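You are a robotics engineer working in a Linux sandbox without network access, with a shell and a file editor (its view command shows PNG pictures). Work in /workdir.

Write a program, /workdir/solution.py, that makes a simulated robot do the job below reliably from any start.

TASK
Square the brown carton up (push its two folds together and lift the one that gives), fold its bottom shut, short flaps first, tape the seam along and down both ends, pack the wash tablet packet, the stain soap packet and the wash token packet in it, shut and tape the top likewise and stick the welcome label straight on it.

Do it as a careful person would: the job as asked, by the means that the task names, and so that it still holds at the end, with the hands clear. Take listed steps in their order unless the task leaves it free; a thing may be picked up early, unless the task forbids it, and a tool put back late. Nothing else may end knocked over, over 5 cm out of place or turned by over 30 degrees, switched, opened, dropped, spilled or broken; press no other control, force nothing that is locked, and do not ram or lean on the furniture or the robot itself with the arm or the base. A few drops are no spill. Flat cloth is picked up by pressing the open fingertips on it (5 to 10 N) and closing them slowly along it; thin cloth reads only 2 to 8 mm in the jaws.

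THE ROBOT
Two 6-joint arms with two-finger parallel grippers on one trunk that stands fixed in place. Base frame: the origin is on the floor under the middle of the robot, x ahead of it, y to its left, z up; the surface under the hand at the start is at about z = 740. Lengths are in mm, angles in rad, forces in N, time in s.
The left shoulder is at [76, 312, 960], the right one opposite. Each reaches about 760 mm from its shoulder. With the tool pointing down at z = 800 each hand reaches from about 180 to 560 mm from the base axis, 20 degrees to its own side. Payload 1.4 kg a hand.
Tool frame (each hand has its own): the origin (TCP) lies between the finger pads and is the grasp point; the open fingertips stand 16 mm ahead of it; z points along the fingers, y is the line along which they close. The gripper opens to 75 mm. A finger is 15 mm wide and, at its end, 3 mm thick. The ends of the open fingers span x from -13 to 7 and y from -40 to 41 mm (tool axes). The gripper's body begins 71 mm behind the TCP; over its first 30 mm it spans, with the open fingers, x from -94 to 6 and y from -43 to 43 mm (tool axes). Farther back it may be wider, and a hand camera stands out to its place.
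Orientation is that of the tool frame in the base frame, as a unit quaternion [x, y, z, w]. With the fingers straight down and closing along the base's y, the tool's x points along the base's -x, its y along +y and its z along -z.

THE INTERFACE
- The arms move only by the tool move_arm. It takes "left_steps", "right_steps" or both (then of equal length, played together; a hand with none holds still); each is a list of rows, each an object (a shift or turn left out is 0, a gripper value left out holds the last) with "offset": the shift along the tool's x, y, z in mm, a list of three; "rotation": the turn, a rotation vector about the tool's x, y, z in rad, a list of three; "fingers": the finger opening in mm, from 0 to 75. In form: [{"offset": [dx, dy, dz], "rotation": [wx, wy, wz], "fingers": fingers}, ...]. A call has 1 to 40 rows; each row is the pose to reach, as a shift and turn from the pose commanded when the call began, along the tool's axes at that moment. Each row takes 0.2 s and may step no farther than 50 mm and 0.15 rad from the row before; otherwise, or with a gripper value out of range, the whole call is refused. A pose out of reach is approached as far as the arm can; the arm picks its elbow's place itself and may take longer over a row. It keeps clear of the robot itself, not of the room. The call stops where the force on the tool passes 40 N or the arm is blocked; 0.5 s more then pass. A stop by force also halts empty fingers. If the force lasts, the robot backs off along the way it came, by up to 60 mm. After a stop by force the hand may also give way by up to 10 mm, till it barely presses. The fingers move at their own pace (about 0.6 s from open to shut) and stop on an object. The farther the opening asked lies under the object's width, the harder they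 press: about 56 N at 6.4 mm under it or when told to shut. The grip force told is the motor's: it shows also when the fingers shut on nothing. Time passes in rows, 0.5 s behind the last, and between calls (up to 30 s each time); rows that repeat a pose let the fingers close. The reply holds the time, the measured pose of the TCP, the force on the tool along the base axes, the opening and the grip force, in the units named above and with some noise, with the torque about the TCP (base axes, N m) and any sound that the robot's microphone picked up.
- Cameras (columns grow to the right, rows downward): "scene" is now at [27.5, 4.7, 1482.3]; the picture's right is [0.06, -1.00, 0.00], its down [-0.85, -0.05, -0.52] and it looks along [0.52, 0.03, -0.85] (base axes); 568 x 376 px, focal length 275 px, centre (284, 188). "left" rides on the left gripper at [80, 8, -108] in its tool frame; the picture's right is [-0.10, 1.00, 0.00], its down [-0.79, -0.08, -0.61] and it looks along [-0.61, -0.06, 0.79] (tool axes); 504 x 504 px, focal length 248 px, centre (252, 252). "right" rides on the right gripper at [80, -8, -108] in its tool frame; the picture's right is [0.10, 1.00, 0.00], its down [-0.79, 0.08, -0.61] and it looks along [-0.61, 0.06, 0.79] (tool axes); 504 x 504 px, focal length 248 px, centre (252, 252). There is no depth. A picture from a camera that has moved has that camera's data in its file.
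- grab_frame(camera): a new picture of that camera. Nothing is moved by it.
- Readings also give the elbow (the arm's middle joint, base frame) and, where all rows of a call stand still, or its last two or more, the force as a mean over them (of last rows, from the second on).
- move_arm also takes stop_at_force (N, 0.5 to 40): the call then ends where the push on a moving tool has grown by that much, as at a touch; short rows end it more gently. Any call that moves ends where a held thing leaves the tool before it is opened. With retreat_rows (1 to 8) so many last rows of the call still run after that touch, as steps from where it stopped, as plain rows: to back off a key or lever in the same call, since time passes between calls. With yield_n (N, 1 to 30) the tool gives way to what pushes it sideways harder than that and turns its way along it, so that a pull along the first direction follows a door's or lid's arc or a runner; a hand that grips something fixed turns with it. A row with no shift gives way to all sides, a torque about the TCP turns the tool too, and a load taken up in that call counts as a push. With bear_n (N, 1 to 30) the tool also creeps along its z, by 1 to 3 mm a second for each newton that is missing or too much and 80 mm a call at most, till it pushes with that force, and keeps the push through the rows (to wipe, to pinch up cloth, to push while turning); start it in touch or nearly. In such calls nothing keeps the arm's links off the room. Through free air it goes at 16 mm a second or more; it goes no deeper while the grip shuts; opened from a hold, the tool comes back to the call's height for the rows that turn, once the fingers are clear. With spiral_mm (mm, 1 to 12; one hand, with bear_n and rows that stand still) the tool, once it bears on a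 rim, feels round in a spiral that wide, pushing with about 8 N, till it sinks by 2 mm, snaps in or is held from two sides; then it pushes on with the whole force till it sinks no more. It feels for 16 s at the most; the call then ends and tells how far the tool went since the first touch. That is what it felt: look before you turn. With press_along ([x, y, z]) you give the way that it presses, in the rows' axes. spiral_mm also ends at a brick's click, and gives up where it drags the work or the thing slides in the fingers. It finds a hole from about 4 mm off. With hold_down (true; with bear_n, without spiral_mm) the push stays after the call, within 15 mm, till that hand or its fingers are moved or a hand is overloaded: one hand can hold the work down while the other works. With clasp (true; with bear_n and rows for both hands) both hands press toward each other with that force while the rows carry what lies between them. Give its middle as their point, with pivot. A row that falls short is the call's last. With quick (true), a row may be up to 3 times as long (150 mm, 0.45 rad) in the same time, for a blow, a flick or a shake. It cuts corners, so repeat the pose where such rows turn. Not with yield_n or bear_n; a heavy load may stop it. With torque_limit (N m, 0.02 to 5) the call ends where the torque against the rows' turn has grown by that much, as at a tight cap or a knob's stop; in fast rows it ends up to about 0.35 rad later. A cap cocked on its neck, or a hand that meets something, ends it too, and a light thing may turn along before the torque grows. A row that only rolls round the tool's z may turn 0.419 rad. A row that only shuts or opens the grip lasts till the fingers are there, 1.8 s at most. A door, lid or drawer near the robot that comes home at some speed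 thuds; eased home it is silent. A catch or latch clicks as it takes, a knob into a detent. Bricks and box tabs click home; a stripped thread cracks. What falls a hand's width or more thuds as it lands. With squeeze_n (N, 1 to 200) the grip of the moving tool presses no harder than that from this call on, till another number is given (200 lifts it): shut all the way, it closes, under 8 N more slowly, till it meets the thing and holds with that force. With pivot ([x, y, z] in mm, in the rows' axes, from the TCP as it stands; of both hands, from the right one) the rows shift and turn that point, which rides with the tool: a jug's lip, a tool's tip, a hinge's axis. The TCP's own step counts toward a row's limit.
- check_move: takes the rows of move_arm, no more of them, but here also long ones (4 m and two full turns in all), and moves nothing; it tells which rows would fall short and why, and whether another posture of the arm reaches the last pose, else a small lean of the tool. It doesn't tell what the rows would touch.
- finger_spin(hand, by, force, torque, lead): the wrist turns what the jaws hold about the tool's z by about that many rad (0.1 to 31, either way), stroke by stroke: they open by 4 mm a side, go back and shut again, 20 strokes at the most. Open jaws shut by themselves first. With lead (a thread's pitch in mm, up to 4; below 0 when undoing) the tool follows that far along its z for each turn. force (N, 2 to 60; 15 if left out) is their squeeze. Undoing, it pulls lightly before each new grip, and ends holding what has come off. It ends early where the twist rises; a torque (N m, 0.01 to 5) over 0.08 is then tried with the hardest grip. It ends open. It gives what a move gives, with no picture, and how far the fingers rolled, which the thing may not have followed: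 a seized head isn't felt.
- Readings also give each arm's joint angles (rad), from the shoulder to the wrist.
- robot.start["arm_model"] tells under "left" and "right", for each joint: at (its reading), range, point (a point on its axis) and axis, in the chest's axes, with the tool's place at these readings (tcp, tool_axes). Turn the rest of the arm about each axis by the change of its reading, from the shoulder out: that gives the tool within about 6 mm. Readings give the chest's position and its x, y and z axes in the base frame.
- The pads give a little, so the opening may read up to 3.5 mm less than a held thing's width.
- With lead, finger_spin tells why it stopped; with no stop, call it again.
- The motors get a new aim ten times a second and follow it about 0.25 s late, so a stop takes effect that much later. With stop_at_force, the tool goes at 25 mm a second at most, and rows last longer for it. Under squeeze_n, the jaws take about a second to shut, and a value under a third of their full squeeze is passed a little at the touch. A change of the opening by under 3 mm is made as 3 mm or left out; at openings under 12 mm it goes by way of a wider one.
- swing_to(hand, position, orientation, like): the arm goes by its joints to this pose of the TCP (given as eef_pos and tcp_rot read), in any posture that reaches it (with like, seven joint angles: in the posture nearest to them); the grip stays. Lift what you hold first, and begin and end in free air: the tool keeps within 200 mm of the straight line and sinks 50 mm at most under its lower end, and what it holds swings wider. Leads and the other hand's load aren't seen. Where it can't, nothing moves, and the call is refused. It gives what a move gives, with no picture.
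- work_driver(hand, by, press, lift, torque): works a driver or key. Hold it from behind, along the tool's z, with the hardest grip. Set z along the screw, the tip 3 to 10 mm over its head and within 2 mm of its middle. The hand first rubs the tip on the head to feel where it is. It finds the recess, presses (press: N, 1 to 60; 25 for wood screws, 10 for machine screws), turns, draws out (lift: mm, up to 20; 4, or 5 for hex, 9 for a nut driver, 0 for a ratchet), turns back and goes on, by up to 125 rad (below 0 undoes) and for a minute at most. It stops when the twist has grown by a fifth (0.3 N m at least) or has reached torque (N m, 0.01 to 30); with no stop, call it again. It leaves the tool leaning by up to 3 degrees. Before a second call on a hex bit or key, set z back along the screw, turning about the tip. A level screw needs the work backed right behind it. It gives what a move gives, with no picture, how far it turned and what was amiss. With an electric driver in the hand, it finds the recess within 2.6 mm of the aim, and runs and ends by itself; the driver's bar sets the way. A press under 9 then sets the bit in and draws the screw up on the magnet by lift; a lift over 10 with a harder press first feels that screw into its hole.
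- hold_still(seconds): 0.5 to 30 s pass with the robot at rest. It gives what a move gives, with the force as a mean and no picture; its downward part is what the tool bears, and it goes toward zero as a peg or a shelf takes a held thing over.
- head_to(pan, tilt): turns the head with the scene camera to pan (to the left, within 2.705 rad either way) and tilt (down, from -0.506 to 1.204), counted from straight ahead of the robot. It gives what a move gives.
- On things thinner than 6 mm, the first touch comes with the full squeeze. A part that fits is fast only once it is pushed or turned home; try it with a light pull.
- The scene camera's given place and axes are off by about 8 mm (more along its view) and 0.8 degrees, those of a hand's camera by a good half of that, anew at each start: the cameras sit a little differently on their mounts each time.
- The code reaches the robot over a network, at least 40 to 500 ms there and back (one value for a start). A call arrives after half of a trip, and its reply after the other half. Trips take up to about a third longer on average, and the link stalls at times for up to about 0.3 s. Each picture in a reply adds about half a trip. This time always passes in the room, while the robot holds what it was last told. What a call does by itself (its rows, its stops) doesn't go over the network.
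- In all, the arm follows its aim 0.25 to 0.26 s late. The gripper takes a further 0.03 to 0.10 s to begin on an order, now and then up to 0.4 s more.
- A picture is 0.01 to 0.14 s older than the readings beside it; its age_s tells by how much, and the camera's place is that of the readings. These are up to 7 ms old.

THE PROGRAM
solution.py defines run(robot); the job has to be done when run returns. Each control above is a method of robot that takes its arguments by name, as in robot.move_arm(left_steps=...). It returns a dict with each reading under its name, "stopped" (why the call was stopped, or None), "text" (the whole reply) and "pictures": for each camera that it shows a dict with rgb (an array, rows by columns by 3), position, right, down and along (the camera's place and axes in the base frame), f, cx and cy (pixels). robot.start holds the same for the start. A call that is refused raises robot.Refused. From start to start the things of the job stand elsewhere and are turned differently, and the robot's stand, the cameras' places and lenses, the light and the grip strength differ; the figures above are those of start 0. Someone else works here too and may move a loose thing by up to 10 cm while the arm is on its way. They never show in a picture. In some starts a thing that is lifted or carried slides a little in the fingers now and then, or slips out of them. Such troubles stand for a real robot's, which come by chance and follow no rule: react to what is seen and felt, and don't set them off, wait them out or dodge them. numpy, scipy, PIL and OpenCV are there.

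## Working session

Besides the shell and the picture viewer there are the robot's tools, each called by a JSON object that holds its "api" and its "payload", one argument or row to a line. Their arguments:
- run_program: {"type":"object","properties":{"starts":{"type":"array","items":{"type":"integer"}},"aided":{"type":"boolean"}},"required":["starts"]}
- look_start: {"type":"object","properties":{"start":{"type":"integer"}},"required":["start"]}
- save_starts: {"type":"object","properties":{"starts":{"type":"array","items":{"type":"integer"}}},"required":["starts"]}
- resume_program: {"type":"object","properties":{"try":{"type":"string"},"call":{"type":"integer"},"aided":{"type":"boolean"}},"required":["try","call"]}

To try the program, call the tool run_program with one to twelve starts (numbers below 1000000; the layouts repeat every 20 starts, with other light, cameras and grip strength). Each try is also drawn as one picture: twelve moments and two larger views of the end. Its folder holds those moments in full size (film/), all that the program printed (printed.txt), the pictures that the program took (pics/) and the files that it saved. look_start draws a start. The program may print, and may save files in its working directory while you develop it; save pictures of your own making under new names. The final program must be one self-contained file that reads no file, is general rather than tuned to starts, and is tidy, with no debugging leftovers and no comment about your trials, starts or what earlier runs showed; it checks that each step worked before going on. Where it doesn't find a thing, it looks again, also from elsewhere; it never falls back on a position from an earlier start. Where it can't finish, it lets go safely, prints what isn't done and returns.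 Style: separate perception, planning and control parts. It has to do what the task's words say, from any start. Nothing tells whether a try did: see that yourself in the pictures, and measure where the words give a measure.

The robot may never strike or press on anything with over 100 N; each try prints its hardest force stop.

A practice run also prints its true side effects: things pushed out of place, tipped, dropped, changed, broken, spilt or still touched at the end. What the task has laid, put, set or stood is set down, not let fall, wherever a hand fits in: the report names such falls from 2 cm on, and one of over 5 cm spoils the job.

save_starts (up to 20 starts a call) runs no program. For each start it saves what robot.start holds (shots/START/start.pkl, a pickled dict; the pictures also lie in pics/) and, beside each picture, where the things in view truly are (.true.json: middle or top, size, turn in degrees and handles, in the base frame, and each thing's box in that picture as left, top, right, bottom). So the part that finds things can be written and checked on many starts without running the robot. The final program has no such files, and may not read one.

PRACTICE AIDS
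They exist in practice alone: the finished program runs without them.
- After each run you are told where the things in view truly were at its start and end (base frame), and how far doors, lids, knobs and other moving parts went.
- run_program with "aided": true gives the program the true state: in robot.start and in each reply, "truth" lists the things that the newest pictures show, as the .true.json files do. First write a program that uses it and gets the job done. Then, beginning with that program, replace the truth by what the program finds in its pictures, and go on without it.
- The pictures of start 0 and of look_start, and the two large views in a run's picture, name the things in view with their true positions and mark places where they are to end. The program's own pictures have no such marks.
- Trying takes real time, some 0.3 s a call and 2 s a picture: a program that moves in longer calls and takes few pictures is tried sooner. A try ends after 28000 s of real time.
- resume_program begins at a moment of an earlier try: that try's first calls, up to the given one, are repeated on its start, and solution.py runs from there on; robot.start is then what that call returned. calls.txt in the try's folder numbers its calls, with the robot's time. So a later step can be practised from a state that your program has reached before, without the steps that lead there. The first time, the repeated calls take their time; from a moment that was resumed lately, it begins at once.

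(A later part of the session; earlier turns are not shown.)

```bash
cd /workdir/src; cat c_things.py d_outlines.py f_finders.py
```

```text
# ======================================================================================================================
# Models: the things of the job
# ======================================================================================================================

TABLE = 740.0
LONG, SHORT, BOARD, FLAP = 220.0, 150.0, 3.0, 75.0          # the carton's walls and flaps
LONG_HINGE, SHORT_HINGE = 50.7, 46.7                        # the flaps' creases, from the middle of the walls
ON_FLAPS, ON_BOTTOM = LONG_HINGE + FLAP + 0.7, LONG_HINGE + 2.0     # height of the middle of a standing carton
FLOOR = BOARD / 2 - SHORT_HINGE                             # its inside floor, from that middle


def carton_blocks(pose, corner=np.pi / 2, upper=0, lower=0):
    """Walls and flaps of the carton, whose frame has x along the seam and z along the tube.

    `corner` is the angle between its walls; `upper` and `lower` tell how far the flaps are folded in, going round
    from the long one at +y to the short one at +x.
    """
    c, s = SHORT / 2 * np.cos(corner), SHORT / 2 * np.sin(corner)
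    folds = np.array([[-LONG / 2 - c, s, 0], [LONG / 2 - c, s, 0], [LONG / 2 + c, -s, 0], [-LONG / 2 + c, -s, 0]])
    blocks = []
    for i in range(4):
        a, b = folds[i], folds[(i + 1) % 4]
        length, hinge = np.linalg.norm(b - a), (LONG_HINGE, SHORT_HINGE)[i % 2]
        wall = pose @ frame((a + b) / 2, EZ, b - a) @ shift(0, BOARD / 2, 0)
        blocks.append(Block(wall, (length, BOARD, 2 * hinge), "wall"))
        for up, angles, end in ((1, upper, "upper"), (-1, lower, "lower")):
            crease = wall @ shift(0, 0, up * hinge)
            flap = crease @ turn(EX, up * np.resize(angles, 4)[i]) @ shift(0, 0, up * (FLAP / 2 + 0.7))
            blocks.append(Block(flap, (length - 6, BOARD, FLAP), end + " flap"))
    return blocks


ROBOT_BLOCKS = [Block(shift(0, 0, 725), (310, 870, 250), "trunk"), Block(shift(-55, 0, 1150), (100, 90, 700), "neck"),
                Block(shift(55, 300, 925), (100, 100, 160), "shoulder"), Block(shift(55, -300, 925), (100, 100, 160), "shoulder")]
TABLE_BLOCK = Block(shift(700, 0, TABLE - 50), (1100, 2000, 100), "table")


class Thing:
    """A thing that rests on the table: its visible blocks, their colours and the height of its frame."""
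    doubt = ()          # how uncertain the numbers of its shape are, if it has any
    red_parts = 0       # so many of its first parts may look like the table
    weight = width = 0.0

    def __init__(self, name, level, colours, parts, bulk=None, period=np.pi):
        self.name, self.level, self.colours, self.period = name, level, colours, period
        self.parts, self.bulk = parts, bulk or parts        # parts are fitted to pictures; bulk is kept clear of
        self.size = 2 * parts[0].half

    def outline(self, pose, change=()):
        return [b.carried(pose) for b in self.parts]

    def blocks(self, pose):
        return [b.carried(pose) for b in self.bulk]

    def balls(self):
        return np.concatenate([b.balls(35) for b in self.bulk])

    def hull(self):
        """Balls that stand for it while it is carried."""
        return self.balls()

    def reshape(self, change):
        """Take over a change of shape that a fit has found."""


class Carton(Thing):
    """The carton. Its frame lies on the table under its middle, with x along the long walls."""
    name, level, colours, period = "carton", TABLE, ["card", "tape"], np.pi

    def __init__(self, stance="lying", corner=2, upper=0):
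        self.stance = stance                                        # "lying", "on flaps", "on end" or "on bottom"
        self.shape = np.r_[corner, np.resize(upper, 4)] * DEG       # angle between the walls, folds of the upper flaps
        self.doubt = np.full(5, 1e-3)

    def expect(self, corner=None, long=None, short=None):
        """Note what angles a step should have left, each as (degrees, give or take)."""
        for where, told in (([0], corner), ([1, 3], long), ([2, 4], short)):
            if told:
                self.shape[where], self.doubt[where] = told[0] * DEG, told[1] * DEG

    def middle(self, corner=None):
        """Its own frame (x along the seam, z along the tube) from the frame on the table."""
        if self.stance == "lying":
            height = BOARD + SHORT / 2 * np.sin(self.shape[0] if corner is None else corner)
            return shift(0, 0, height) @ turn(EX, -np.pi / 2)
        if self.stance == "on end":
            return shift(FLAP / 2, 0, LONG / 2 + BOARD) @ turn(EY, np.pi / 2)
        return shift(0, 0, ON_FLAPS if self.stance == "on flaps" else ON_BOTTOM)

    def outline(self, pose, change=()):
        shape = self.shape + (change if len(change) else 0)
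        lower_flaps = np.pi / 2 * (self.stance == "on bottom")
        return carton_blocks(pose @ self.middle(shape[0]), shape[0], shape[1:], lower_flaps)

    def reshape(self, change):
        self.shape, self.doubt = self.shape + change, np.minimum(self.doubt, 3 * DEG)

    def flat(self):
        return self.shape[0] < 12 * DEG

    blocks = outline
    parts = bulk = property(lambda self: self.outline(np.eye(4)))


def nearest_like(goal, pose):
    """Of the carton's two like poses at a goal, the one that is turned least from a pose."""
    return goal if goal[:2, 0] @ pose[:2, 0] > 0 else goal @ turn(EZ, np.pi)


def facing_ahead(pose):
    """Of the carton's two like poses, the one whose x points away from the robot."""
    return pose if pose[0, 0] > 0 else pose @ turn(EZ, np.pi)


def facing_right(pose):
    """Of the carton's two like poses, the one whose x points to the right."""
    return pose if pose[1, 0] < 0 else pose @ turn(EZ, np.pi)


class Packet(Thing):
    weight, squeeze = 1.0, 14.0

    def __init__(self, name, colour, size):
        super().__init__(name, TABLE + size[2] / 2, [colour], [Block(np.eye(4), size)])
        self.width, self.opening = size[1], min(OPEN, size[1] + 22)

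    def rolled(self):
        """The same packet lying on its next long side."""
        return Packet(self.name, self.colours[0], self.size[[0, 2, 1]])


TABLETS, SOAP, TOKENS = PACKETS = [Packet("wash tablet packet", "blue", (88, 54, 36)), Packet("stain soap packet", "green", (84, 50, 30)),
                                   Packet("wash token packet", "yellow", (62, 34, 30))]
LEAFLET = Thing("leaflet", TABLE, ["white"], [Block(turn(EY, 29.5 * DEG) @ shift(2, 0, 152), (4, 420, 304))], period=2 * np.pi)
LEAFLET.bulk = [Block(turn(EY, 29.5 * DEG) @ shift(30, 0, 152), (60, 420, 304))]

# The label's frame has y along its length, toward the back of the feeder over whose front it hangs.
LABEL = Thing("label", TABLE + 75, ["white"], [Block(np.eye(4), (76, 114, 0.6))])
LABEL.bulk = LABEL.parts + [Block(shift(0, 26, -38), (120, 118, 75))]
FEEDER = Thing("label feeder", LABEL.level, [], LABEL.parts + [Block(shift(0, 30, -38), (118, 108, 73))])
PEELED = Thing("peeled label", TABLE + ON_BOTTOM + LONG_HINGE + 2, ["white"], LABEL.parts)


class Gun(Thing):
    """The tape gun. Its frame lies at the middle of its outline: x toward the head, y toward the side of the roll."""
    weight, squeeze, width, opening, red_parts = 4.7, 200.0, 22.0, 60.0, 2
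    handle_top = [(x, -16, 15) for x in range(-140, -45, 8)]

    def __init__(self):
        handle, roll = Block(shift(-92, -16, 0), (120, self.width, 30)), shift(35, 10, 0)
        rim = [Block(roll @ turn(EZ, k * np.pi / 10) @ shift(46.5, 0, 0), (15, 16.4, 48)) for k in range(20)]
        super().__init__("tape gun", TABLE + 29, ["tape", "red"], [handle, Block(roll, (68, 68, 44))] + rim,
                         [handle, Block(roll, (100, 100, 56)), Block(shift(110, -32, 0), (78, 60, 58))], 2 * np.pi)

    def hull(self):
        return np.array([(x, -18, 0, 17) for x in (-140, -110, -80)]
                        + [(35 + 28 * np.cos(a), 10 + 28 * np.sin(a), 0, 30) for a in np.arange(8) * np.pi / 4]
                        + [(x, y, z, 14) for x, y in ((135, -48), (112, -24), (85, -40), (85, -5)) for z in (-15, 15)])


GUN, ROLLER, ROLLER_RADIUS = Gun(), np.array([135, -48, 0.0]), 12.0


# ======================================================================================================================
# Perception: fitting outlines to pictures
# ======================================================================================================================


def tone(rgb):
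    """Brightness, redness and yellowness on scales that light and shade only shift."""
    r, g, b = np.moveaxis(np.log(rgb + 12), -1, 0)
    return np.stack([0.2 * (r + g + b), r - g, g - b], -1)


def tone_and_glow(rgb):
    """The tone and, as a fourth number, how much the red outweighs the green, which sheen does not change."""
    return np.dstack([tone(rgb), 0.6 * np.log(np.maximum(rgb[..., 0] - rgb[..., 1], 0) + 12)])


class View:
    """A picture, the pose of its camera (x right, y down, z along) and the robot's parts that may hide things."""

    def __init__(self, picture, pose, hiding, excess=0.0):
        self.pose, self.excess = pose, excess       # by so much its camera is brighter than a middling one
        self.hiding = hiding[np.linalg.norm(hiding[:, :3] - place(pose), axis=1) > hiding[:, 3] + 25]
        self.f, self.centre = picture["f"], np.array([picture["cx"], picture["cy"]]) - 0.5
        self.raw = np.ascontiguousarray(picture["rgb"], np.uint8)
        self.rgb = cv2.GaussianBlur(self.raw.astype(np.float32), (0, 0), 0.7)
        self.size = np.array(self.rgb.shape[1::-1])

    def put(self, pose):
        """Correct the camera's pose."""
        self.hiding, self.pose = carry_balls(pose @ inv(self.pose), self.hiding), pose

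    def project(self, points, pose=None):
        p = carry(inv(self.pose if pose is None else pose), points)
        return self.f * p[..., :2] / np.maximum(p[..., 2:], 1.0) + self.centre

    def rays(self, pixels):
        pixels = np.asarray(pixels, float)
        return np.concatenate([(pixels - self.centre) / self.f, np.ones_like(pixels[..., :1])], -1)

    def on_level(self, pixels, z):
        """Where the rays through pixels meet a level plane."""
        rays = self.rays(pixels) @ self.pose[:3, :3].T
        return place(self.pose) + rays * (z - self.pose[2, 3]) / np.minimum(rays[..., 2:], -1e-3)

    def tones(self):
        return tone_and_glow(self.rgb) - np.float32([self.excess, 0, 0, self.excess])

    def hidden(self):
        """Mask of the pixels that the robot may cover."""
        mask = np.zeros(self.size[::-1], np.uint8)
        p = carry(inv(self.pose), self.hiding[:, :3])
        for pixel, ball, radius in zip(self.project(self.hiding[:, :3]), p, self.hiding[:, 3]):
            if ball[2] > radius and np.abs(pixel).max() < 2000:
                size = self.f * radius / ball[2] * (np.linalg.norm(ball) / ball[2]) ** 0.5
                cv2.circle(mask, pixel.round().astype(int).tolist(), int(size), 1, -1)
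        return mask > 0

    def sample(self, image, pixels):
        uv = np.asarray(pixels, np.float32).reshape(len(pixels), -1, 2)
        found = cv2.remap(np.asarray(image, np.float32), uv[..., 0], uv[..., 1], cv2.INTER_LINEAR, borderMode=cv2.BORDER_REPLICATE)
        return found.reshape(np.shape(pixels)[:-1] + image.shape[2:])

    def shows(self, points, blocks=(), pose=None, border=4):
        """Which points lie in the picture, hidden neither by the robot nor by the blocks."""
        pose = self.pose if pose is None else pose
        uv, eye = self.project(points, pose), place(pose)
        seen = ((uv > border) & (uv < self.size - border)).all(-1) & ((points - eye) @ pose[:3, 2] > 20)
        reach = np.linalg.norm(points - eye, axis=-1)
        balls = carry(pose @ inv(self.pose), self.hiding[:, :3]) - eye
        depth = unit(points - eye) @ balls.T
        on_ray = (balls ** 2).sum(1) - depth ** 2 < self.hiding[:, 3] ** 2
        seen &= ~(on_ray & (depth > 0) & (depth < reach[:, None])).any(1)
        return seen & ~pierced(blocks, eye, points, 1 - 1.0 / reach)


def pierced(blocks, eye, points, until):
    """Which of the rays from the eye toward the points enter a block before the fraction `until` of their way."""
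    hit = np.zeros(len(points), bool)
    for block in blocks:
        start, way = carry(inv(block.pose), eye), (points - eye) @ block.pose[:3, :3] + 1e-9
        half = np.maximum(block.half - 0.1, 0.05)
        a, b = (-half - start) / way, (half - start) / way
        enter, leave = np.minimum(a, b).max(1), np.maximum(a, b).min(1)
        hit |= (enter < leave) & (enter < until) & (leave > 0)
    return hit


def rim_points(block, eye, spacing):
    """Points on the edges that outline a block as seen from the eye, and the ways of those edges, in its own frame."""
    eye, points, ways = carry(inv(block.pose), eye), [], []
    for a in range(3):
        b, c = (a + 1) % 3, (a + 2) % 3
        count = int(2 * block.half[a] / spacing)
        for s, t in itertools.product((-1, 1), repeat=2):
            if count and (s * eye[b] > block.half[b]) != (t * eye[c] > block.half[c]):
                p = np.zeros((count, 3))
                p[:, a] = (np.arange(count) + 0.5 - count / 2) * 2 * block.half[a] / count
                p[:, b], p[:, c] = s * block.half[b], t * block.half[c]
                points.append(p)
                ways.append(np.tile(np.eye(3)[a], (count, 1)))
    return (np.concatenate(points), np.concatenate(ways)) if points else (np.zeros((0, 3)),) * 2


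class Outline:
    """Sample points on the visible edges of blocks in one view, and how edge-like the picture is across each."""

    def __init__(self, view, pose, blocks, behind, reach, spacing=6.0):
        self.view, eye = view, place(pose)
        rims = [rim_points(b, eye, max(4.0, spacing * np.linalg.norm(place(b.pose) - eye) / view.f)) for b in blocks]
        self.owner = np.concatenate([np.full(len(p), i) for i, (p, _) in enumerate(rims)])
        local, ways = (np.concatenate(part) for part in zip(*rims))
        self.local = local / np.array([b.half for b in blocks])[self.owner]
        poses = np.array([b.pose for b in blocks])[self.owner]
        points, ways = self.points(blocks), np.einsum("nij,nj->ni", poses[:, :3, :3], ways)
        out = unit(np.cross(points - eye, ways))
        out *= np.sign(np.sum(out * (points - place(poses)), 1))[:, None]
        keep = view.shows(points, list(blocks) + list(behind) + ROBOT_BLOCKS[:1], pose)
        self.owner, self.local, points, ways, out = (a[keep] for a in (self.owner, self.local, points, ways, out))
        self.pixels = view.project(points, pose)
        along = unit(view.project(points + ways, pose) - self.pixels + 1e-9)
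        self.normals = along[:, ::-1] * [1, -1]
        self.normals *= np.sign(np.sum(self.normals * (view.project(points + out, pose) - self.pixels), 1))[:, None]
        self.free = ~pierced(blocks, eye, points + 5 * out, 1.6)
        self.at = self.likely = np.zeros((0, 2 * reach + 1))
< truncated lines 290-299 >
...er, outer = tone(rgb[:, :-4]), tone(rgb[:, 4:])
            contrast = np.sum((inner - outer) ** 2, -1)
            self.likely = peak * contrast / (contrast + 0.2 ** 2)

    def points(self, blocks):
        poses, halves = np.array([b.pose for b in blocks])[self.owner], np.array([b.half for b in blocks])[self.owner]
        return np.einsum("nij,nj->ni", poses[:, :3, :3], self.local * halves) + place(poses)

    def offsets(self, blocks, pose):
        """How far the samples move across their edges when blocks and camera take other poses."""
        return np.sum((self.view.project(self.points(blocks), pose) - self.pixels) * self.normals, 1)


def fit_outline(views, model, spread, start=None, behind=(), rounds=4, tries=400):
    """Find the numbers x for which the edges of model(x) = (blocks, camera poses) lie on edges in the views.

    x is expected within `spread` of zero. Returns x, its information matrix and the share of the outline found.
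    """
    spread = np.asarray(spread, float)
    x = np.zeros(len(spread)) if start is None else start / spread
    rng = np.random.default_rng(0)
    for n in range(rounds):
        searching = n == 0 and tries > 0
        reach = 40 if searching else 12 if n == 1 else 6
        blocks, poses = model(x * spread)
        outlines = [Outline(v, T, blocks, behind, reach) for v, T in zip(views, poses)]
        likely, at = np.concatenate([o.likely for o in outlines]), np.concatenate([o.at for o in outlines])
        if len(at) < 8:
            return x * spread, np.diag(spread ** -2), 0.0
        weight = np.where(np.concatenate([o.free for o in outlines]), 1.0, 0.35)
        J = []
        for dx in 0.01 * np.eye(len(x)):
            blocks, poses = model((x + dx) * spread)
            J.append(100 * np.concatenate([o.offsets(blocks, T) for o, T in zip(outlines, poses)]))
        J = np.array(J).T
        best = np.argsort(-likely, 1)[:, :7 if searching else 3]
        likely, at = np.take_along_axis(likely, best, 1), np.take_along_axis(at, best, 1)
        steps = np.r_[np.zeros((1, len(x))), rng.normal(size=(tries if searching else 0, len(x))) - x]
        for blur in (6, 4, 3, 2, 1.5, 1) if searching else (3, 2, 1.2, 0.8, 0.8)[max(0, n - 1):]:
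            for _ in range(3):
                miss = at - (steps @ J.T)[..., None]
                match = likely * np.exp(-0.5 * (miss / blur) ** 2)
                share = match / (match.sum(-1, keepdims=True) + 0.15) * weight[:, None] / (4 * blur ** 2)
                H = (J.T * share.sum(-1)[:, None, :]) @ J + np.eye(len(x))
                pull = (share * miss).sum(-1) @ J - (x + steps)
                steps = steps + np.linalg.solve(H, pull[..., None])[..., 0]
            score = match.max(-1) @ weight - ((x + steps) ** 2).sum(1)
            order = np.argsort(-score)[:max(1, len(steps) // 3)]
            steps, H, match = steps[order], H[order], match[order]
        x = x + steps[0]
    found = np.sum((match[0].max(-1) > 0.15) & (weight == 1)) / max(8, np.sum(weight == 1))
    return x * spread, H[0] / np.outer(spread, spread), found


# ======================================================================================================================
# Perception: finding the things
# ======================================================================================================================

COLOURS = {     # least and greatest brightness, redness, yellowness and, where it matters, glow
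    "table": ((1.8, 0.42, -0.2, 0), (2.9, 1.2, 0.14, 2.68)),
    "red": ((2.0, 0.42, -0.25, 2.72), (3.3, 2.5, 0.22, 4)),
    "card": ((2.2, -0.02, 0.15), (3.25, 0.25, 0.44)),
    "tape": ((2.2, 0.2, 0.47), (3.15, 0.75, 1.1)),
    "white": ((3.05, -0.14, -0.14), (4, 0.09, 0.11)),
    "blue": ((1.8, -1.3, -1.4), (3.2, -0.28, -0.42)),
    "green": ((1.8, -1.5, 0.2), (3.2, -0.42, 1.1)),
    "yellow": ((2.3, -0.12, 0.5), (3.4, 0.17, 1.8)),
    "blue in the carton": ((1.6, -1.3, -1.4), (3.2, 0, -0.25)),
    "green in the carton": ((1.6, -1.5, 0.1), (3.2, -0.3, 1.4)),
    "yellow in the carton": ((1.9, -0.1, 0.85), (3.3, 0.5, 2.2))}


def coloured(view, colours):
    return np.any([cv2.inRange(view.tones[..., :len(COLOURS[c][0])], *COLOURS[c]) for c in colours], 0) & ~view.hidden


def overexposure(views):
    """By how much a camera is brighter than a middling one, judged by the dark red table in its views."""
    tones = np.concatenate([tone_and_glow(view.rgb).reshape(-1, 4) for view in views])
    table = tones[(tones[:, 0] > 1.7) & (tones[:, 1] > 0.35) & (np.abs(tones[:, 2]) < 0.25)]
    return float(np.median(table[:, [0, 3]].mean(1))) - 2.41 if len(table) > 4000 else 0.0


def patches(mask, bridge=1):
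    """The pixels of each connected patch of a mask, largest first; gaps of some pixels are bridged."""
    labels, _ = ndimage.label(cv2.dilate(np.uint8(mask), np.ones((bridge, bridge))))
    labels *= mask
    sizes = np.bincount(labels.ravel())[1:]
    return [np.argwhere(labels == k + 1)[:, ::-1] for k in np.argsort(-sizes)[:12] if sizes[k] >= 12]


def filled(view, pixels, mask=None):
    """Mask of the convex hull of some pixels, drawn into a given mask or a new one."""
    mask = np.zeros(view.size[::-1], np.uint8) if mask is None else mask
    return cv2.fillConvexPoly(mask, cv2.convexHull(np.int32(8 * np.clip(pixels, -3000, 3000))), 1, shift=3)


def silhouette(view, blocks):
    mask = np.zeros(view.size[::-1], np.uint8)
    for block in blocks:
        if (carry(inv(view.pose), block.corners())[:, 2] > 0).all():
            filled(view, view.project(block.corners()), mask)
    return mask > 0


def open_to_view(view, blocks):
    return ~view.hidden & ~silhouette(view, list(blocks) + ROBOT_BLOCKS[:1])


def find_table(view):
    """Corners of the part of the table top that the view shows."""
    found = patches(ndimage.binary_opening(coloured(view, ["table"]), iterations=2), 3)
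    if not found or len(found[0]) < 4000:
        raise Trouble("the table is not in sight")
    pixels = np.concatenate([patch for patch in found if len(patch) > 1000])        # the things may cut it in two
    return cv2.convexHull(np.float32(view.on_level(pixels, TABLE)[:, :2]))[:, 0]


def inside(table, points):
    """How far points lie within the table's rim."""
    rim = ConvexHull(table).equations
    return -(np.asarray(points)[..., :2] @ rim[:, :2].T + rim[:, 2]).max(-1)


def overlaid(view, thing, patch, known, yaw, level):
    """Share of overlap and pose of a thing that is shifted, at one yaw, until its silhouette covers a patch best."""
    def middle(mask):
        moments = cv2.moments(np.uint8(mask))
        return np.array([moments["m10"], moments["m01"]]) / max(moments["m00"], 1)

    def drawn():
        return silhouette(view, thing.outline(pose)) & known

    centre = middle(patch)
    spot = view.on_level(centre, level)
    pose = flat_pose(*spot[:2], thing.level, yaw)
    for _ in range(2):
        mask = drawn()
        pose = shift(spot - view.on_level(middle(mask) if mask.any() else centre, level)) @ pose
    x, y, w, h = cv2.boundingRect(np.uint8(patch))
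    reach, window = 2 + max(w, h) // 6, np.s_[max(0, y - h // 2):y + h + h // 2, max(0, x - w // 2):x + w + w // 2]
    shifts = np.moveaxis(np.mgrid[-reach:reach + 1, -reach:reach + 1][::-1], 0, -1)
    common = cv2.matchTemplate(np.pad(np.float32(patch[window]), reach), np.float32(drawn()[window]), cv2.TM_CCORR)
    best = np.unravel_index(np.argmax(common - 0.5 * np.sum(shifts ** 2, -1)), common.shape)
    pose = shift(view.on_level(centre + shifts[best], level) - spot) @ pose
    mask = drawn()
    return (mask & patch).sum() / (mask | patch).sum(), pose


def rough_poses(view, thing, table, behind=()):
    """Poses at which a thing's silhouette covers a patch of its colours, each with the share of overlap; best first."""
    corners = np.concatenate([b.corners() for b in thing.parts])
    top = thing.level + corners[:, 2].max()
    space = np.array([(x, y, z) for x, y in table for z in (TABLE, top)])
    mask = coloured(view, thing.colours)
    if np.all(carry(inv(view.pose), space)[:, 2] > 0):
        mask &= filled(view, view.project(space)) > 0
    known = open_to_view(view, behind)
    scale = view.f / (view.pose[2, 3] - top + 100)
    if isinstance(thing, Packet):
        near = ndimage.distance_transform_edt(~mask) < 8 * scale + 1
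        for pixels in patches(coloured(view, ["white"])):
            if len(pixels) < 5000 * scale ** 2 and near[pixels[:, 1], pixels[:, 0]].mean() > 0.1:
                mask[pixels[:, 1], pixels[:, 0]] = True
    found = []
    bridge = 2 + int(scale * (20 if thing is GUN else 6 if isinstance(thing, Packet) else 0))
    for pixels in patches(mask & known, bridge)[:4]:
        patch = filled(view, pixels) > 0
        if len(thing.parts) > 1:
            patch[:] = False
            patch[pixels[:, 1], pixels[:, 0]] = True
        patch &= known
        tried = [overlaid(view, thing, patch, known, yaw, (thing.level + top) / 2) for yaw in np.arange(0, thing.period - 1e-3, 7.5 * DEG)]
        scores = np.array([score for score, _ in tried])
        found += [tried[k] for k in np.flatnonzero((scores >= np.roll(scores, 1)) & (scores > np.roll(scores, -1)))]
    return sorted([f for f in found if inside(table, place(f[1])) > -30], key=lambda f: -f[0])


def slid(pose, x):
    """A pose shifted over the table by x[0], x[1] and turned about the vertical through it by x[2]."""
    return moved_to(turn(EZ, x[2]) @ pose, place(pose) + [x[0], x[1], 0])


def refine(views, thing, pose, behind=()):
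    """Fit a thing's outline to the views, from a pose nearby. Returns a mark up to 2, pose and change of shape."""
    cameras = [view.pose for view in views]
    x, _, share = fit_outline(views, lambda x: (thing.outline(slid(pose, x), x[3:]), cameras),
                              np.r_[8, 8, 0.12, thing.doubt], None, behind, tries=150)
    right, seen = 0, 1
    for view in views:
        blocks = thing.outline(slid(pose, x), x[3:])
        drawn = silhouette(view, blocks) & open_to_view(view, [*behind, *blocks[:thing.red_parts]])
        right, seen = right + np.sum(drawn & ~coloured(view, ["table"])), seen + drawn.sum()
    return share + right / seen, slid(pose, x), x[3:]


def sighted(view, thing, pose):
    """A thing's pose as a hand's camera sees it from close by, or None. Its height is left free to take up the hand's own error."""
    def moved(x):
        return shift(0, 0, x[3]) @ slid(pose, x)

    x, _, share = fit_outline([view], lambda x: (thing.outline(moved(x)), [view.pose]), [8, 8, 0.1, 6], tries=200)
    return moved(x) if share > 0.8 else None


def camera_error(view, blocks):
    """The correction of a hand camera's pose that lays the outline of some blocks close by on the picture."""
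    x, _, share = fit_outline([view], lambda x: (blocks, [view.pose @ twist(x)]), [6, 6, 6, 0.015, 0.015, 0.015], tries=200)
    return twist(x * (share > 0.6))


def seen_grip(views, thing, hand, grip):
    """The grip on a thing that may have slid or turned between the pads, from the scene's view and the hand's."""
    def fit(tilt):
        def slipped(x):
            return grip @ shift(x[:3]) @ turn(EY, tilt + x[3])

        def model(x):
            return thing.outline(hand @ inv(slipped(x))), [shift(x[4:]) @ views[0].pose, views[1].pose]

        x, _, share = fit_outline(views, model, [7, 1, 2, 0.1, 3, 3, 3], tries=150)
        return share - abs(tilt) / 8, slipped(x)

    mark, seen = max(map(fit, np.array([0, -6, 6, -14, 14, -23, 23, -32, 32]) * DEG), key=lambda found: found[0])
    return seen if mark > 0.58 else grip


def find(views, thing, table, behind=(), last=None):
    """Pose, change of shape and mark of a thing, sought by its colours and where it was last; None if not seen."""
    guesses = []
    if last is not None:
        spots = carry(last, thing.balls()[:, :3])
        views = sorted(views, key=lambda view: -view.shows(spots, behind).mean().round(1))
        guesses.append(last)
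    rough = rough_poses(views[0], thing, table, behind)
    for overlap, pose in rough[:4]:
        if last is not None:
            pose = pose @ turn(EZ, wrap(yaw_of(pose) - yaw_of(last), thing.period) - yaw_of(pose) + yaw_of(last))
        elif isinstance(thing, Carton) and thing.flat():
            pose = bottom_first(views[0], pose)
        elif thing is LABEL and pose[0, 1] < 0:
            pose = pose @ turn(EZ, np.pi)
        repeated = any(np.less(gap_between(pose, g), (12, 0.15)).all() for g in guesses)
        if overlap > max(0.3, rough[0][0] - 0.12) and not repeated:
            guesses.append(pose)
    fits = [refine(views, thing, pose, behind) for pose in guesses]
    if thing is GUN:        # its round roll fits at any yaw, so a new pose has to show the handle
        fits = [fit for fit, pose in zip(fits, guesses)
                if pose is last or colour_share(views, carry(fit[1], GUN.handle_top), ["red"], behind) > 0.5]
    mark, pose, change = max(fits, key=lambda fit: fit[0] + 0.1 * (last is not None and fit is fits[0]), default=(0, 0, 0))
    return (pose, change, mark) if mark > 1.35 else None


def bottom_first(view, flat):
    """The flat carton's pose with x toward the fold that gives; a slit lies a short wall's width from the other."""
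    def slit_darkness(pose):
        points = carry(pose, [((SHORT - LONG) / 2 + dx, y, 9) for dx in range(-14, 15, 2) for y in (-110, -90, -70, 70, 90, 110)])
        tones = tone(view.sample(view.rgb, view.project(points)))[:, 0].reshape(-1, 6)
        return (np.median(tones, 0) - tones.min(0)) @ view.shows(points, ROBOT_BLOCKS).reshape(-1, 6).all(0)
    return max((flat, flat @ turn(EZ, np.pi)), key=slit_darkness)


def level_frame(scene_view, hand_views, poses):
    """Settle heights and slopes, which rays alone leave open, by the things that lie on the table.

    Returns a correction of all poses, a further one of the scene camera, and the things' poses.
    """
    things, middle = list(poses), shift(450, 0, TABLE)

    def unpack(x):
        common = middle @ twist(np.r_[0, 0, x[:3], 0]) @ inv(middle)
        return common, twist(x[3:9]), {t: slid(poses[t], d) for t, d in zip(things, x[9:].reshape(-1, 3))}

    def model(x, count):
        common, camera, placed = unpack(x)
        cameras = [common @ v.pose for v in hand_views] + [common @ scene_view.pose @ camera]
        return [b for t in things for b in t.outline(placed[t])], cameras[:count]

    def together(y):
        return np.r_[y[:3], np.zeros(6), np.tile([y[3], y[4], 0], len(things))]

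    rough, _, _ = fit_outline(hand_views, lambda y: model(together(y), len(hand_views)), [8, 0.015, 0.015, 5, 5], rounds=2, tries=100)
    spread = np.r_[8, 0.015, 0.015, 5, 5, 8, 0.01, 0.01, 0.01, np.tile([8, 8, 0.1], len(things))]
    x, _, _ = fit_outline(hand_views + [scene_view], lambda x: model(x, None), spread, together(rough), rounds=4, tries=30)
    return unpack(x)
```

```bash
cd /workdir/src; cat p_eyes.py r_job.py w_run.py
```

```text
class Eyes:
    """Takes the pictures that perception needs and keeps the scene up to date."""

    def __init__(self, control, carton):
        self.control, self.scene, self.carton = control, control.scene, carton
        self.views = []         # those of the latest glance
        self.grip_bias = np.eye(4)

    def survey(self):
        """Look at the table from many postures, calibrate the arms and cameras by that, and find all things."""
        control, scene = self.control, self.scene
        self.stand_back(rest_pose, OPEN)
        control.note(control.robot.head_to(pan=0, tilt=1.05))
        overview = control.view()
        hand_views, postures = {arm: [] for arm in control.arms}, {arm: [] for arm in control.arms}
        for arm in control.arms:
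            for q in survey_postures(arm, scene):
                control.travel(arm, arm.pose(q))
                hand_views[arm].append(control.view(arm))
                postures[arm].append(arm.q)
            control.travel(arm, rest_pose(arm))
        for arm, views in {None: [overview], **hand_views}.items():
            control.excess[arm] = overexposure(views)
            for view in views:
                view.excess = control.excess[arm]
        camera, errors, agreement = calibrate([overview], hand_views, postures)
        if agreement < 0.25:
            raise Trouble("the cameras' pictures do not agree with each other")
        overview.put(overview.pose @ camera)
        for arm in control.arms:
            vars(arm).update(vars(adjusted(arm, errors[arm])))
            for view, q in zip(hand_views[arm], postures[arm]):
                view.put(arm.pose(q) @ arm.camera)
        views = hand_views[control.left] + hand_views[control.right]
        scene.table = find_table(overview)
        marks = {thing: find([overview], thing, scene.table) for thing in [self.carton] + PACKETS}
        common, camera, _ = level_frame(overview, views, {thing: found[0] for thing, found in marks.items() if found})
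        for arm in control.arms:
            arm.base = common @ arm.base
        for view in views:
            view.put(common @ view.pose)
        overview.put(common @ overview.pose @ camera)
        control.scene_camera, scene.table = overview.pose, find_table(overview)
        scene.unseen = scene.sides(scene.table[:, 1].min(), scene.table[:, 1].max())
        for thing in [LEAFLET, LABEL, GUN, self.carton] + PACKETS:
            orders = ([first] + [v for v in [overview] + views if v is not first] for first in [overview] + views)
            if not any(self.update(thing, order) for order in orders):
                raise Trouble("the %s is not to be found" % thing.name)

    def stand_back(self, where, opening=None):
        """Take both hands to their places; the higher one goes first, unless the other is in its way."""
        first, second = sorted(self.control.arms, key=lambda arm: -arm.tip()[2])
        for arm, excuses in ((first, [Trouble]), (second, []), (first, [])):
            if np.linalg.norm(place(where(arm)) - place(arm.pose())) > 40:
                with contextlib.suppress(*excuses):
                    self.control.travel(arm, where(arm), None if arm.holding else opening)

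    def update(self, thing, views, within=np.inf):
        """Fit one thing to the views. False if they do not show it within some distance of where it was last."""
        scene = self.scene
        behind, last = scene.outlines([thing]), scene.poses.get(thing)
        found = find(views, thing, scene.table, behind, last)
        if found and last is not None and gap_between(last, found[0])[0] > within:
            return False
        mark = found[2] if found else 1.5
        if thing in PACKETS and mark < 1.8:
            rolled = thing.rolled()
            near = None if last is None else shift(0, 0, rolled.level - thing.level) @ last
            better = find(views, rolled, scene.table, behind, near)
            if better and better[2] > mark + 0.15:
                found = better
                vars(thing).update(vars(rolled))
        if found:
            scene.poses[thing] = found[0]
            thing.reshape(found[1])
        return bool(found)

    def glance(self, thing, arms, within=150.0):
        """Look for a thing with the scene camera and with some hands, as they stand."""
        self.views = [self.control.view()] + [self.control.view(arm) for arm in arms]
        return self.update(thing, self.views, within)

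    def view_held(self, arm, camera):
        """A view in which what a hand holds is not taken to hide itself."""
        thing, arm.holding = arm.holding, None
        view = self.control.view(camera)
        arm.holding = thing
        return view

    def note_grip(self, arm):
        """See by how much a hand's camera misplaces a thing that has just been gripped."""
        self.grip_bias = camera_error(self.view_held(arm, arm), arm.holding.outline(arm.pose() @ inv(arm.grip)))

    def gauge_grip(self, arm):
        """See how the thing in a hand sits between its pads now."""
        views = [self.view_held(arm, None), self.view_held(arm, arm)]
        views[1].put(views[1].pose @ self.grip_bias)
        arm.grip = seen_grip(views, arm.holding, arm.pose(), arm.grip)

    def tell_stance(self, judge):
        """Find the carton, and let a judge (such as `half_shut`) tell its shape and which way up it is."""
        scene, carton = self.scene, self.carton
        self.stand_back(watch_pose)
        self.views = [self.control.view()] + [self.control.view(arm) for arm in self.control.arms]
        shape, scene.poses[carton] = judge(self.views, scene.table, scene.outlines([carton]), scene.poses[carton])
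        vars(carton).update(vars(shape))

    def review(self):
        """Find anew the small things that are no longer where they were seen last. Returns them."""
        scene, view = self.scene, self.control.view()
        moved = [thing for thing in PACKETS + [GUN] if thing in scene.poses and gone(view, thing, scene.poses[thing], scene.outlines([thing]))]
        for thing in moved:
            self.locate(thing)
        return moved

    def confirm(self, thing, arms):
        """Look again at a thing that has just been handled."""
        if not self.glance(thing, arms):
            self.locate(thing)

    def locate(self, thing):
        """Get the arms out of the way and find a thing; look from other places if that fails."""
        arms = [arm for arm in self.control.arms if not arm.holding]
        for where in (watch_pose, rest_pose) if thing is self.carton else (rest_pose, watch_pose):
            self.stand_back(where)
            if self.glance(thing, arms if where is watch_pose else [], np.inf):
                return self.scene.poses[thing]
        for arm in arms:
            for q in survey_postures(arm, self.scene, 3):
                self.control.travel(arm, arm.pose(q))
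                if self.glance(thing, [arm], np.inf):
                    return self.scene.poses[thing]
            self.control.travel(arm, rest_pose(arm))
        raise Trouble("the %s is not to be found" % thing.name)


# ======================================================================================================================
# The job
# ======================================================================================================================


class Worker:
    """What all steps share: the scene, the arms, the eyes, and ways of getting hands to a thing."""

    def __init__(self, robot):
        self.scene, self.carton = Scene(), Carton()
        self.control = Control(robot, self.scene)
        self.eyes = Eyes(self.control, self.carton)
        self.left, self.right = self.arms = self.control.arms
        self.stations = None
        self.taken_from = {}        # for each thing, the poses from which it has been picked up

    def around(self, *things):
        """The blocks to keep off while working on some things."""
        return self.scene.blocks(things + ("table",))

    def span(self):
        """How far the two hands' fingertips are from each other."""
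        return np.linalg.norm(self.left.tip() - self.right.tip())

    def ways(self, moves, work, *things):
        return {move.arm: move.path(work, self.around(*things)) for move in moves}

    def mark(self, moves, work, *things):
        return min(move.best(work, self.around(*things), None, HOPELESS)[0] for move in moves)

    def low_route(self, thing, goal):
        """The way of a small thing to a goal: just over the table or, if packets are in the way, just over them."""
        scene, start = self.scene, self.scene.poses[thing]
        low = (thing, self.carton) if self.carton.flat() else (thing,)
        way = shift(0, 0, 14) @ slide_route(thing, start, goal, self.around(*low), scene.table, 20)
        if clearance(carry_balls(way[1:-1], thing.balls()), self.around(*low)).min() < 5:
            way = shift(0, 0, 48) @ slide_route(thing, start, goal, self.around(*low, *PACKETS), scene.table, 20)
        return np.r_[start[None], way, goal[None]]

    def go_to_start(self, paths, opening):
        """Bring hands to where their paths begin; a hand that is in the way goes to rest first."""
        control = self.control
        for arm, path in paths.items():
            needed = arm.balls(arm.joints(path if arm.other not in paths else path[:1])).reshape(-1, 4)
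            if ball_gap(needed, arm.other.balls()) < 40:
                control.travel(arm.other, rest_pose(arm.other))
            control.travel(arm, path[0], opening[arm] if isinstance(opening, dict) else opening)

    def take(self, arm, thing, pose):
        """Close a hand on a packet or the gun at a tool pose."""
        control = self.control
        control.follow({arm: pose}, 10)
        control.settle({arm: pose})
        control.grip([arm], 0, squeeze_n=thing.squeeze)
        if not -7 < arm.width - thing.width < 5:
            control.grip([arm], OPEN)
            control.lift([arm], 60)
            self.eyes.locate(thing)
            raise Trouble("the %s was missed" % thing.name)
        self.taken_from.setdefault(thing, []).append(self.scene.poses.pop(thing))
        meant, reached = inv(self.taken_from[thing][-1]) @ np.array([pose, arm.pose()])
        arm.holding = thing
        arm.grip = moved_to(meant, [reached[0, 3], meant[1, 3], reached[2, 3]])     # the jaws centre it

    def set_down(self, arm, goal, opening):
        """Lower what a hand holds from just above a pose until it stands, and let go."""
        control, thing, pose = self.control, arm.holding, goal @ arm.grip
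        control.settle({arm: shift(0, 0, 12) @ pose}, 3)
        control.follow({arm: shift(0, 0, -12) @ control.aim(arm)}, 5)
        if arm.emptied():
            raise Trouble("the %s has slipped out of the hand" % thing.name)
        arm.holding, self.scene.poses[thing] = None, goal
        control.follow({arm: arm.pressing(pose, -EZ)}, 5)
        control.grip([arm], opening)

    def put_back(self, arm):
        """Lay what a hand holds down where it was picked up."""
        control, thing = self.control, arm.holding
        spot = self.taken_from[thing][-1]
        control.travel(arm, shift(0, 0, 70) @ spot @ arm.grip, step=25)
        control.follow({arm: shift(0, 0, 12) @ spot @ arm.grip}, 10)
        self.set_down(arm, spot, thing.opening)
        control.lift([arm], 70)
        self.eyes.confirm(thing, [arm])

    def carrying_mark(self, arm, thing, spot):
        """How easy it is for a hand to take a packet or the gun to a spot."""
        if gap_between(spot, self.scene.poses[thing])[0] == 0:
            return 1.0
        return self.mark([carrying_move(arm, thing, self.low_route(thing, spot))], HERE, thing)

    def carry_low(self, arm, thing, spot):
        """Take a packet or the gun to a spot, hardly lifting it."""
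        def plan(pose):
            return self.ways([carrying_move(arm, thing, self.low_route(thing, spot))], HERE, thing)

        path = self.approach(thing, plan, thing.opening)[arm]
        self.take(arm, thing, path[1])
        self.control.follow({arm: np.r_[path[2:-2], [shift(0, 0, 14) @ spot @ arm.grip]]}, 15)
        self.set_down(arm, spot, thing.opening)
        self.control.lift([arm], 60)

    def approach(self, thing, plan, opening=0.0):
        """Go to the start of the paths that plan(pose of the thing) gives, and see that the thing is still there."""
        for _ in range(4):
            pose = self.scene.poses[thing]
            paths = plan(pose)
            self.go_to_start(paths, opening)
            if not self.eyes.glance(thing, paths):
                self.eyes.locate(thing)
            elif np.less(gap_between(pose, self.scene.poses[thing]), (10, 0.09)).all():
                return {arm: self.scene.poses[thing] @ inv(pose) @ path for arm, path in paths.items()}
        raise Trouble("the %s does not stay where it is seen" % thing.name)

    def approach_carton(self, moves, facing, opening=0.0):
        """Approach the standing carton for some moves, whose frame is its middle, facing a given way."""
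        carton = self.carton
        return self.approach(carton, lambda pose: self.ways(moves, facing(pose) @ carton.middle(), carton), opening)


def part(paths, which):
    return {arm: path[which] for arm, path in paths.items()}


def dragging(arm, path, load):
    """Commands that press the fingertips down along a path and overcome the friction of what they drag."""
    ahead = unit(np.gradient(place(path @ TIP), axis=0) + 1e-6)
    return np.r_[arm.pressing(path[:1], -load * EZ), arm.pressing(path, load * (0.5 * ahead - EZ))]


class Job(PacketWork, TapeWork, LabelWork):
    """The steps in their order. Each checks its result and can be begun again after trouble."""

    def steps(self):
        packing = [("pack the " + packet.name, functools.partial(self.pack, packet)) for packet in PACKETS]
        return [("find the things", self.eyes.survey), ("make room", self.make_room),
                ("square the carton up", self.square_up), ("stand the carton up", self.stand_up),
                ("fold the bottom shut", self.fold_shut), ("tape the bottom", self.tape_seam),
                ("turn the carton over", self.turn_over), *packing,
                ("fold the top shut", self.fold_shut), ("tape the top", self.tape_seam),
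                ("put the tape gun back", self.return_gun), ("stick the label on", self.stick_label)]

    def make_room(self):
        self.stations = Stations(self.scene, self.arms, self.carton)
        self.clear_packets()

    def attempt(self, name, step):
        """Do a step, beginning it again after trouble. Returns whether it is done."""
        self.scene.body_room = BODY_ROOM
        for again in range(5):
            try:
                if again:
                    self.recover()
                if self.stations and set(self.eyes.review()) & set(PACKETS):
                    self.clear_packets()
                step()
                return True
            except Exception as trouble:
                print("Trouble (%s): %s." % (name, trouble))
                self.scene.body_room += 8 * ("robot's body" in str(trouble))
        return False

    def let_go(self):
        """Get the hands off the work and put down what they hold, but for the label. Returns what they have lost."""
        control, lost = self.control, []
        for arm in self.arms:
            if arm.emptied():
                lost.append(arm.holding)
                arm.holding = None
            if clearance(arm.balls(), self.scene.blocks()) < 15:
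                control.ease_off(arm, None if arm.holding else {arm: max(arm.width, 20)})
        for arm in self.arms:
            if arm.holding not in (None, PEELED):
                with contextlib.suppress(Trouble):
                    control.travel(arm.other, rest_pose(arm.other))
                self.put_back(arm)
        return lost

    def recover(self):
        """Free the hands and look for the things again."""
        for thing in self.let_go():
            try:
                self.eyes.locate(thing)
            except Trouble:
                if thing is GUN:        # a packet may have fallen into the carton
                    raise
        if self.stations:
            with contextlib.suppress(Trouble):      # a step that may have tipped the carton looks for it in all stances
                pose = self.eyes.locate(self.carton)
                folded = self.carton.shape[[2, 4]].min() > 45 * DEG
                if folded and not seam_taped(self.eyes.views, pose @ self.carton.middle()):
                    for arm in self.arms:
                        self.gauge_long_flap(arm)

    def withdraw(self):
        """Leave the hands empty and clear of everything."""
        for action in (self.let_go, functools.partial(self.eyes.stand_back, rest_pose, OPEN)):
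            try:
                action()
            except Exception as trouble:
                print("Trouble (clear the hands): %s." % trouble)


def run(robot):
    job = Job(robot)
    steps = job.steps()
    while steps and job.attempt(*steps[0]):
        del steps[0]
    job.withdraw()
    print("Not done: %s." % ", ".join(name for name, _ in steps) if steps else "Done.")
```

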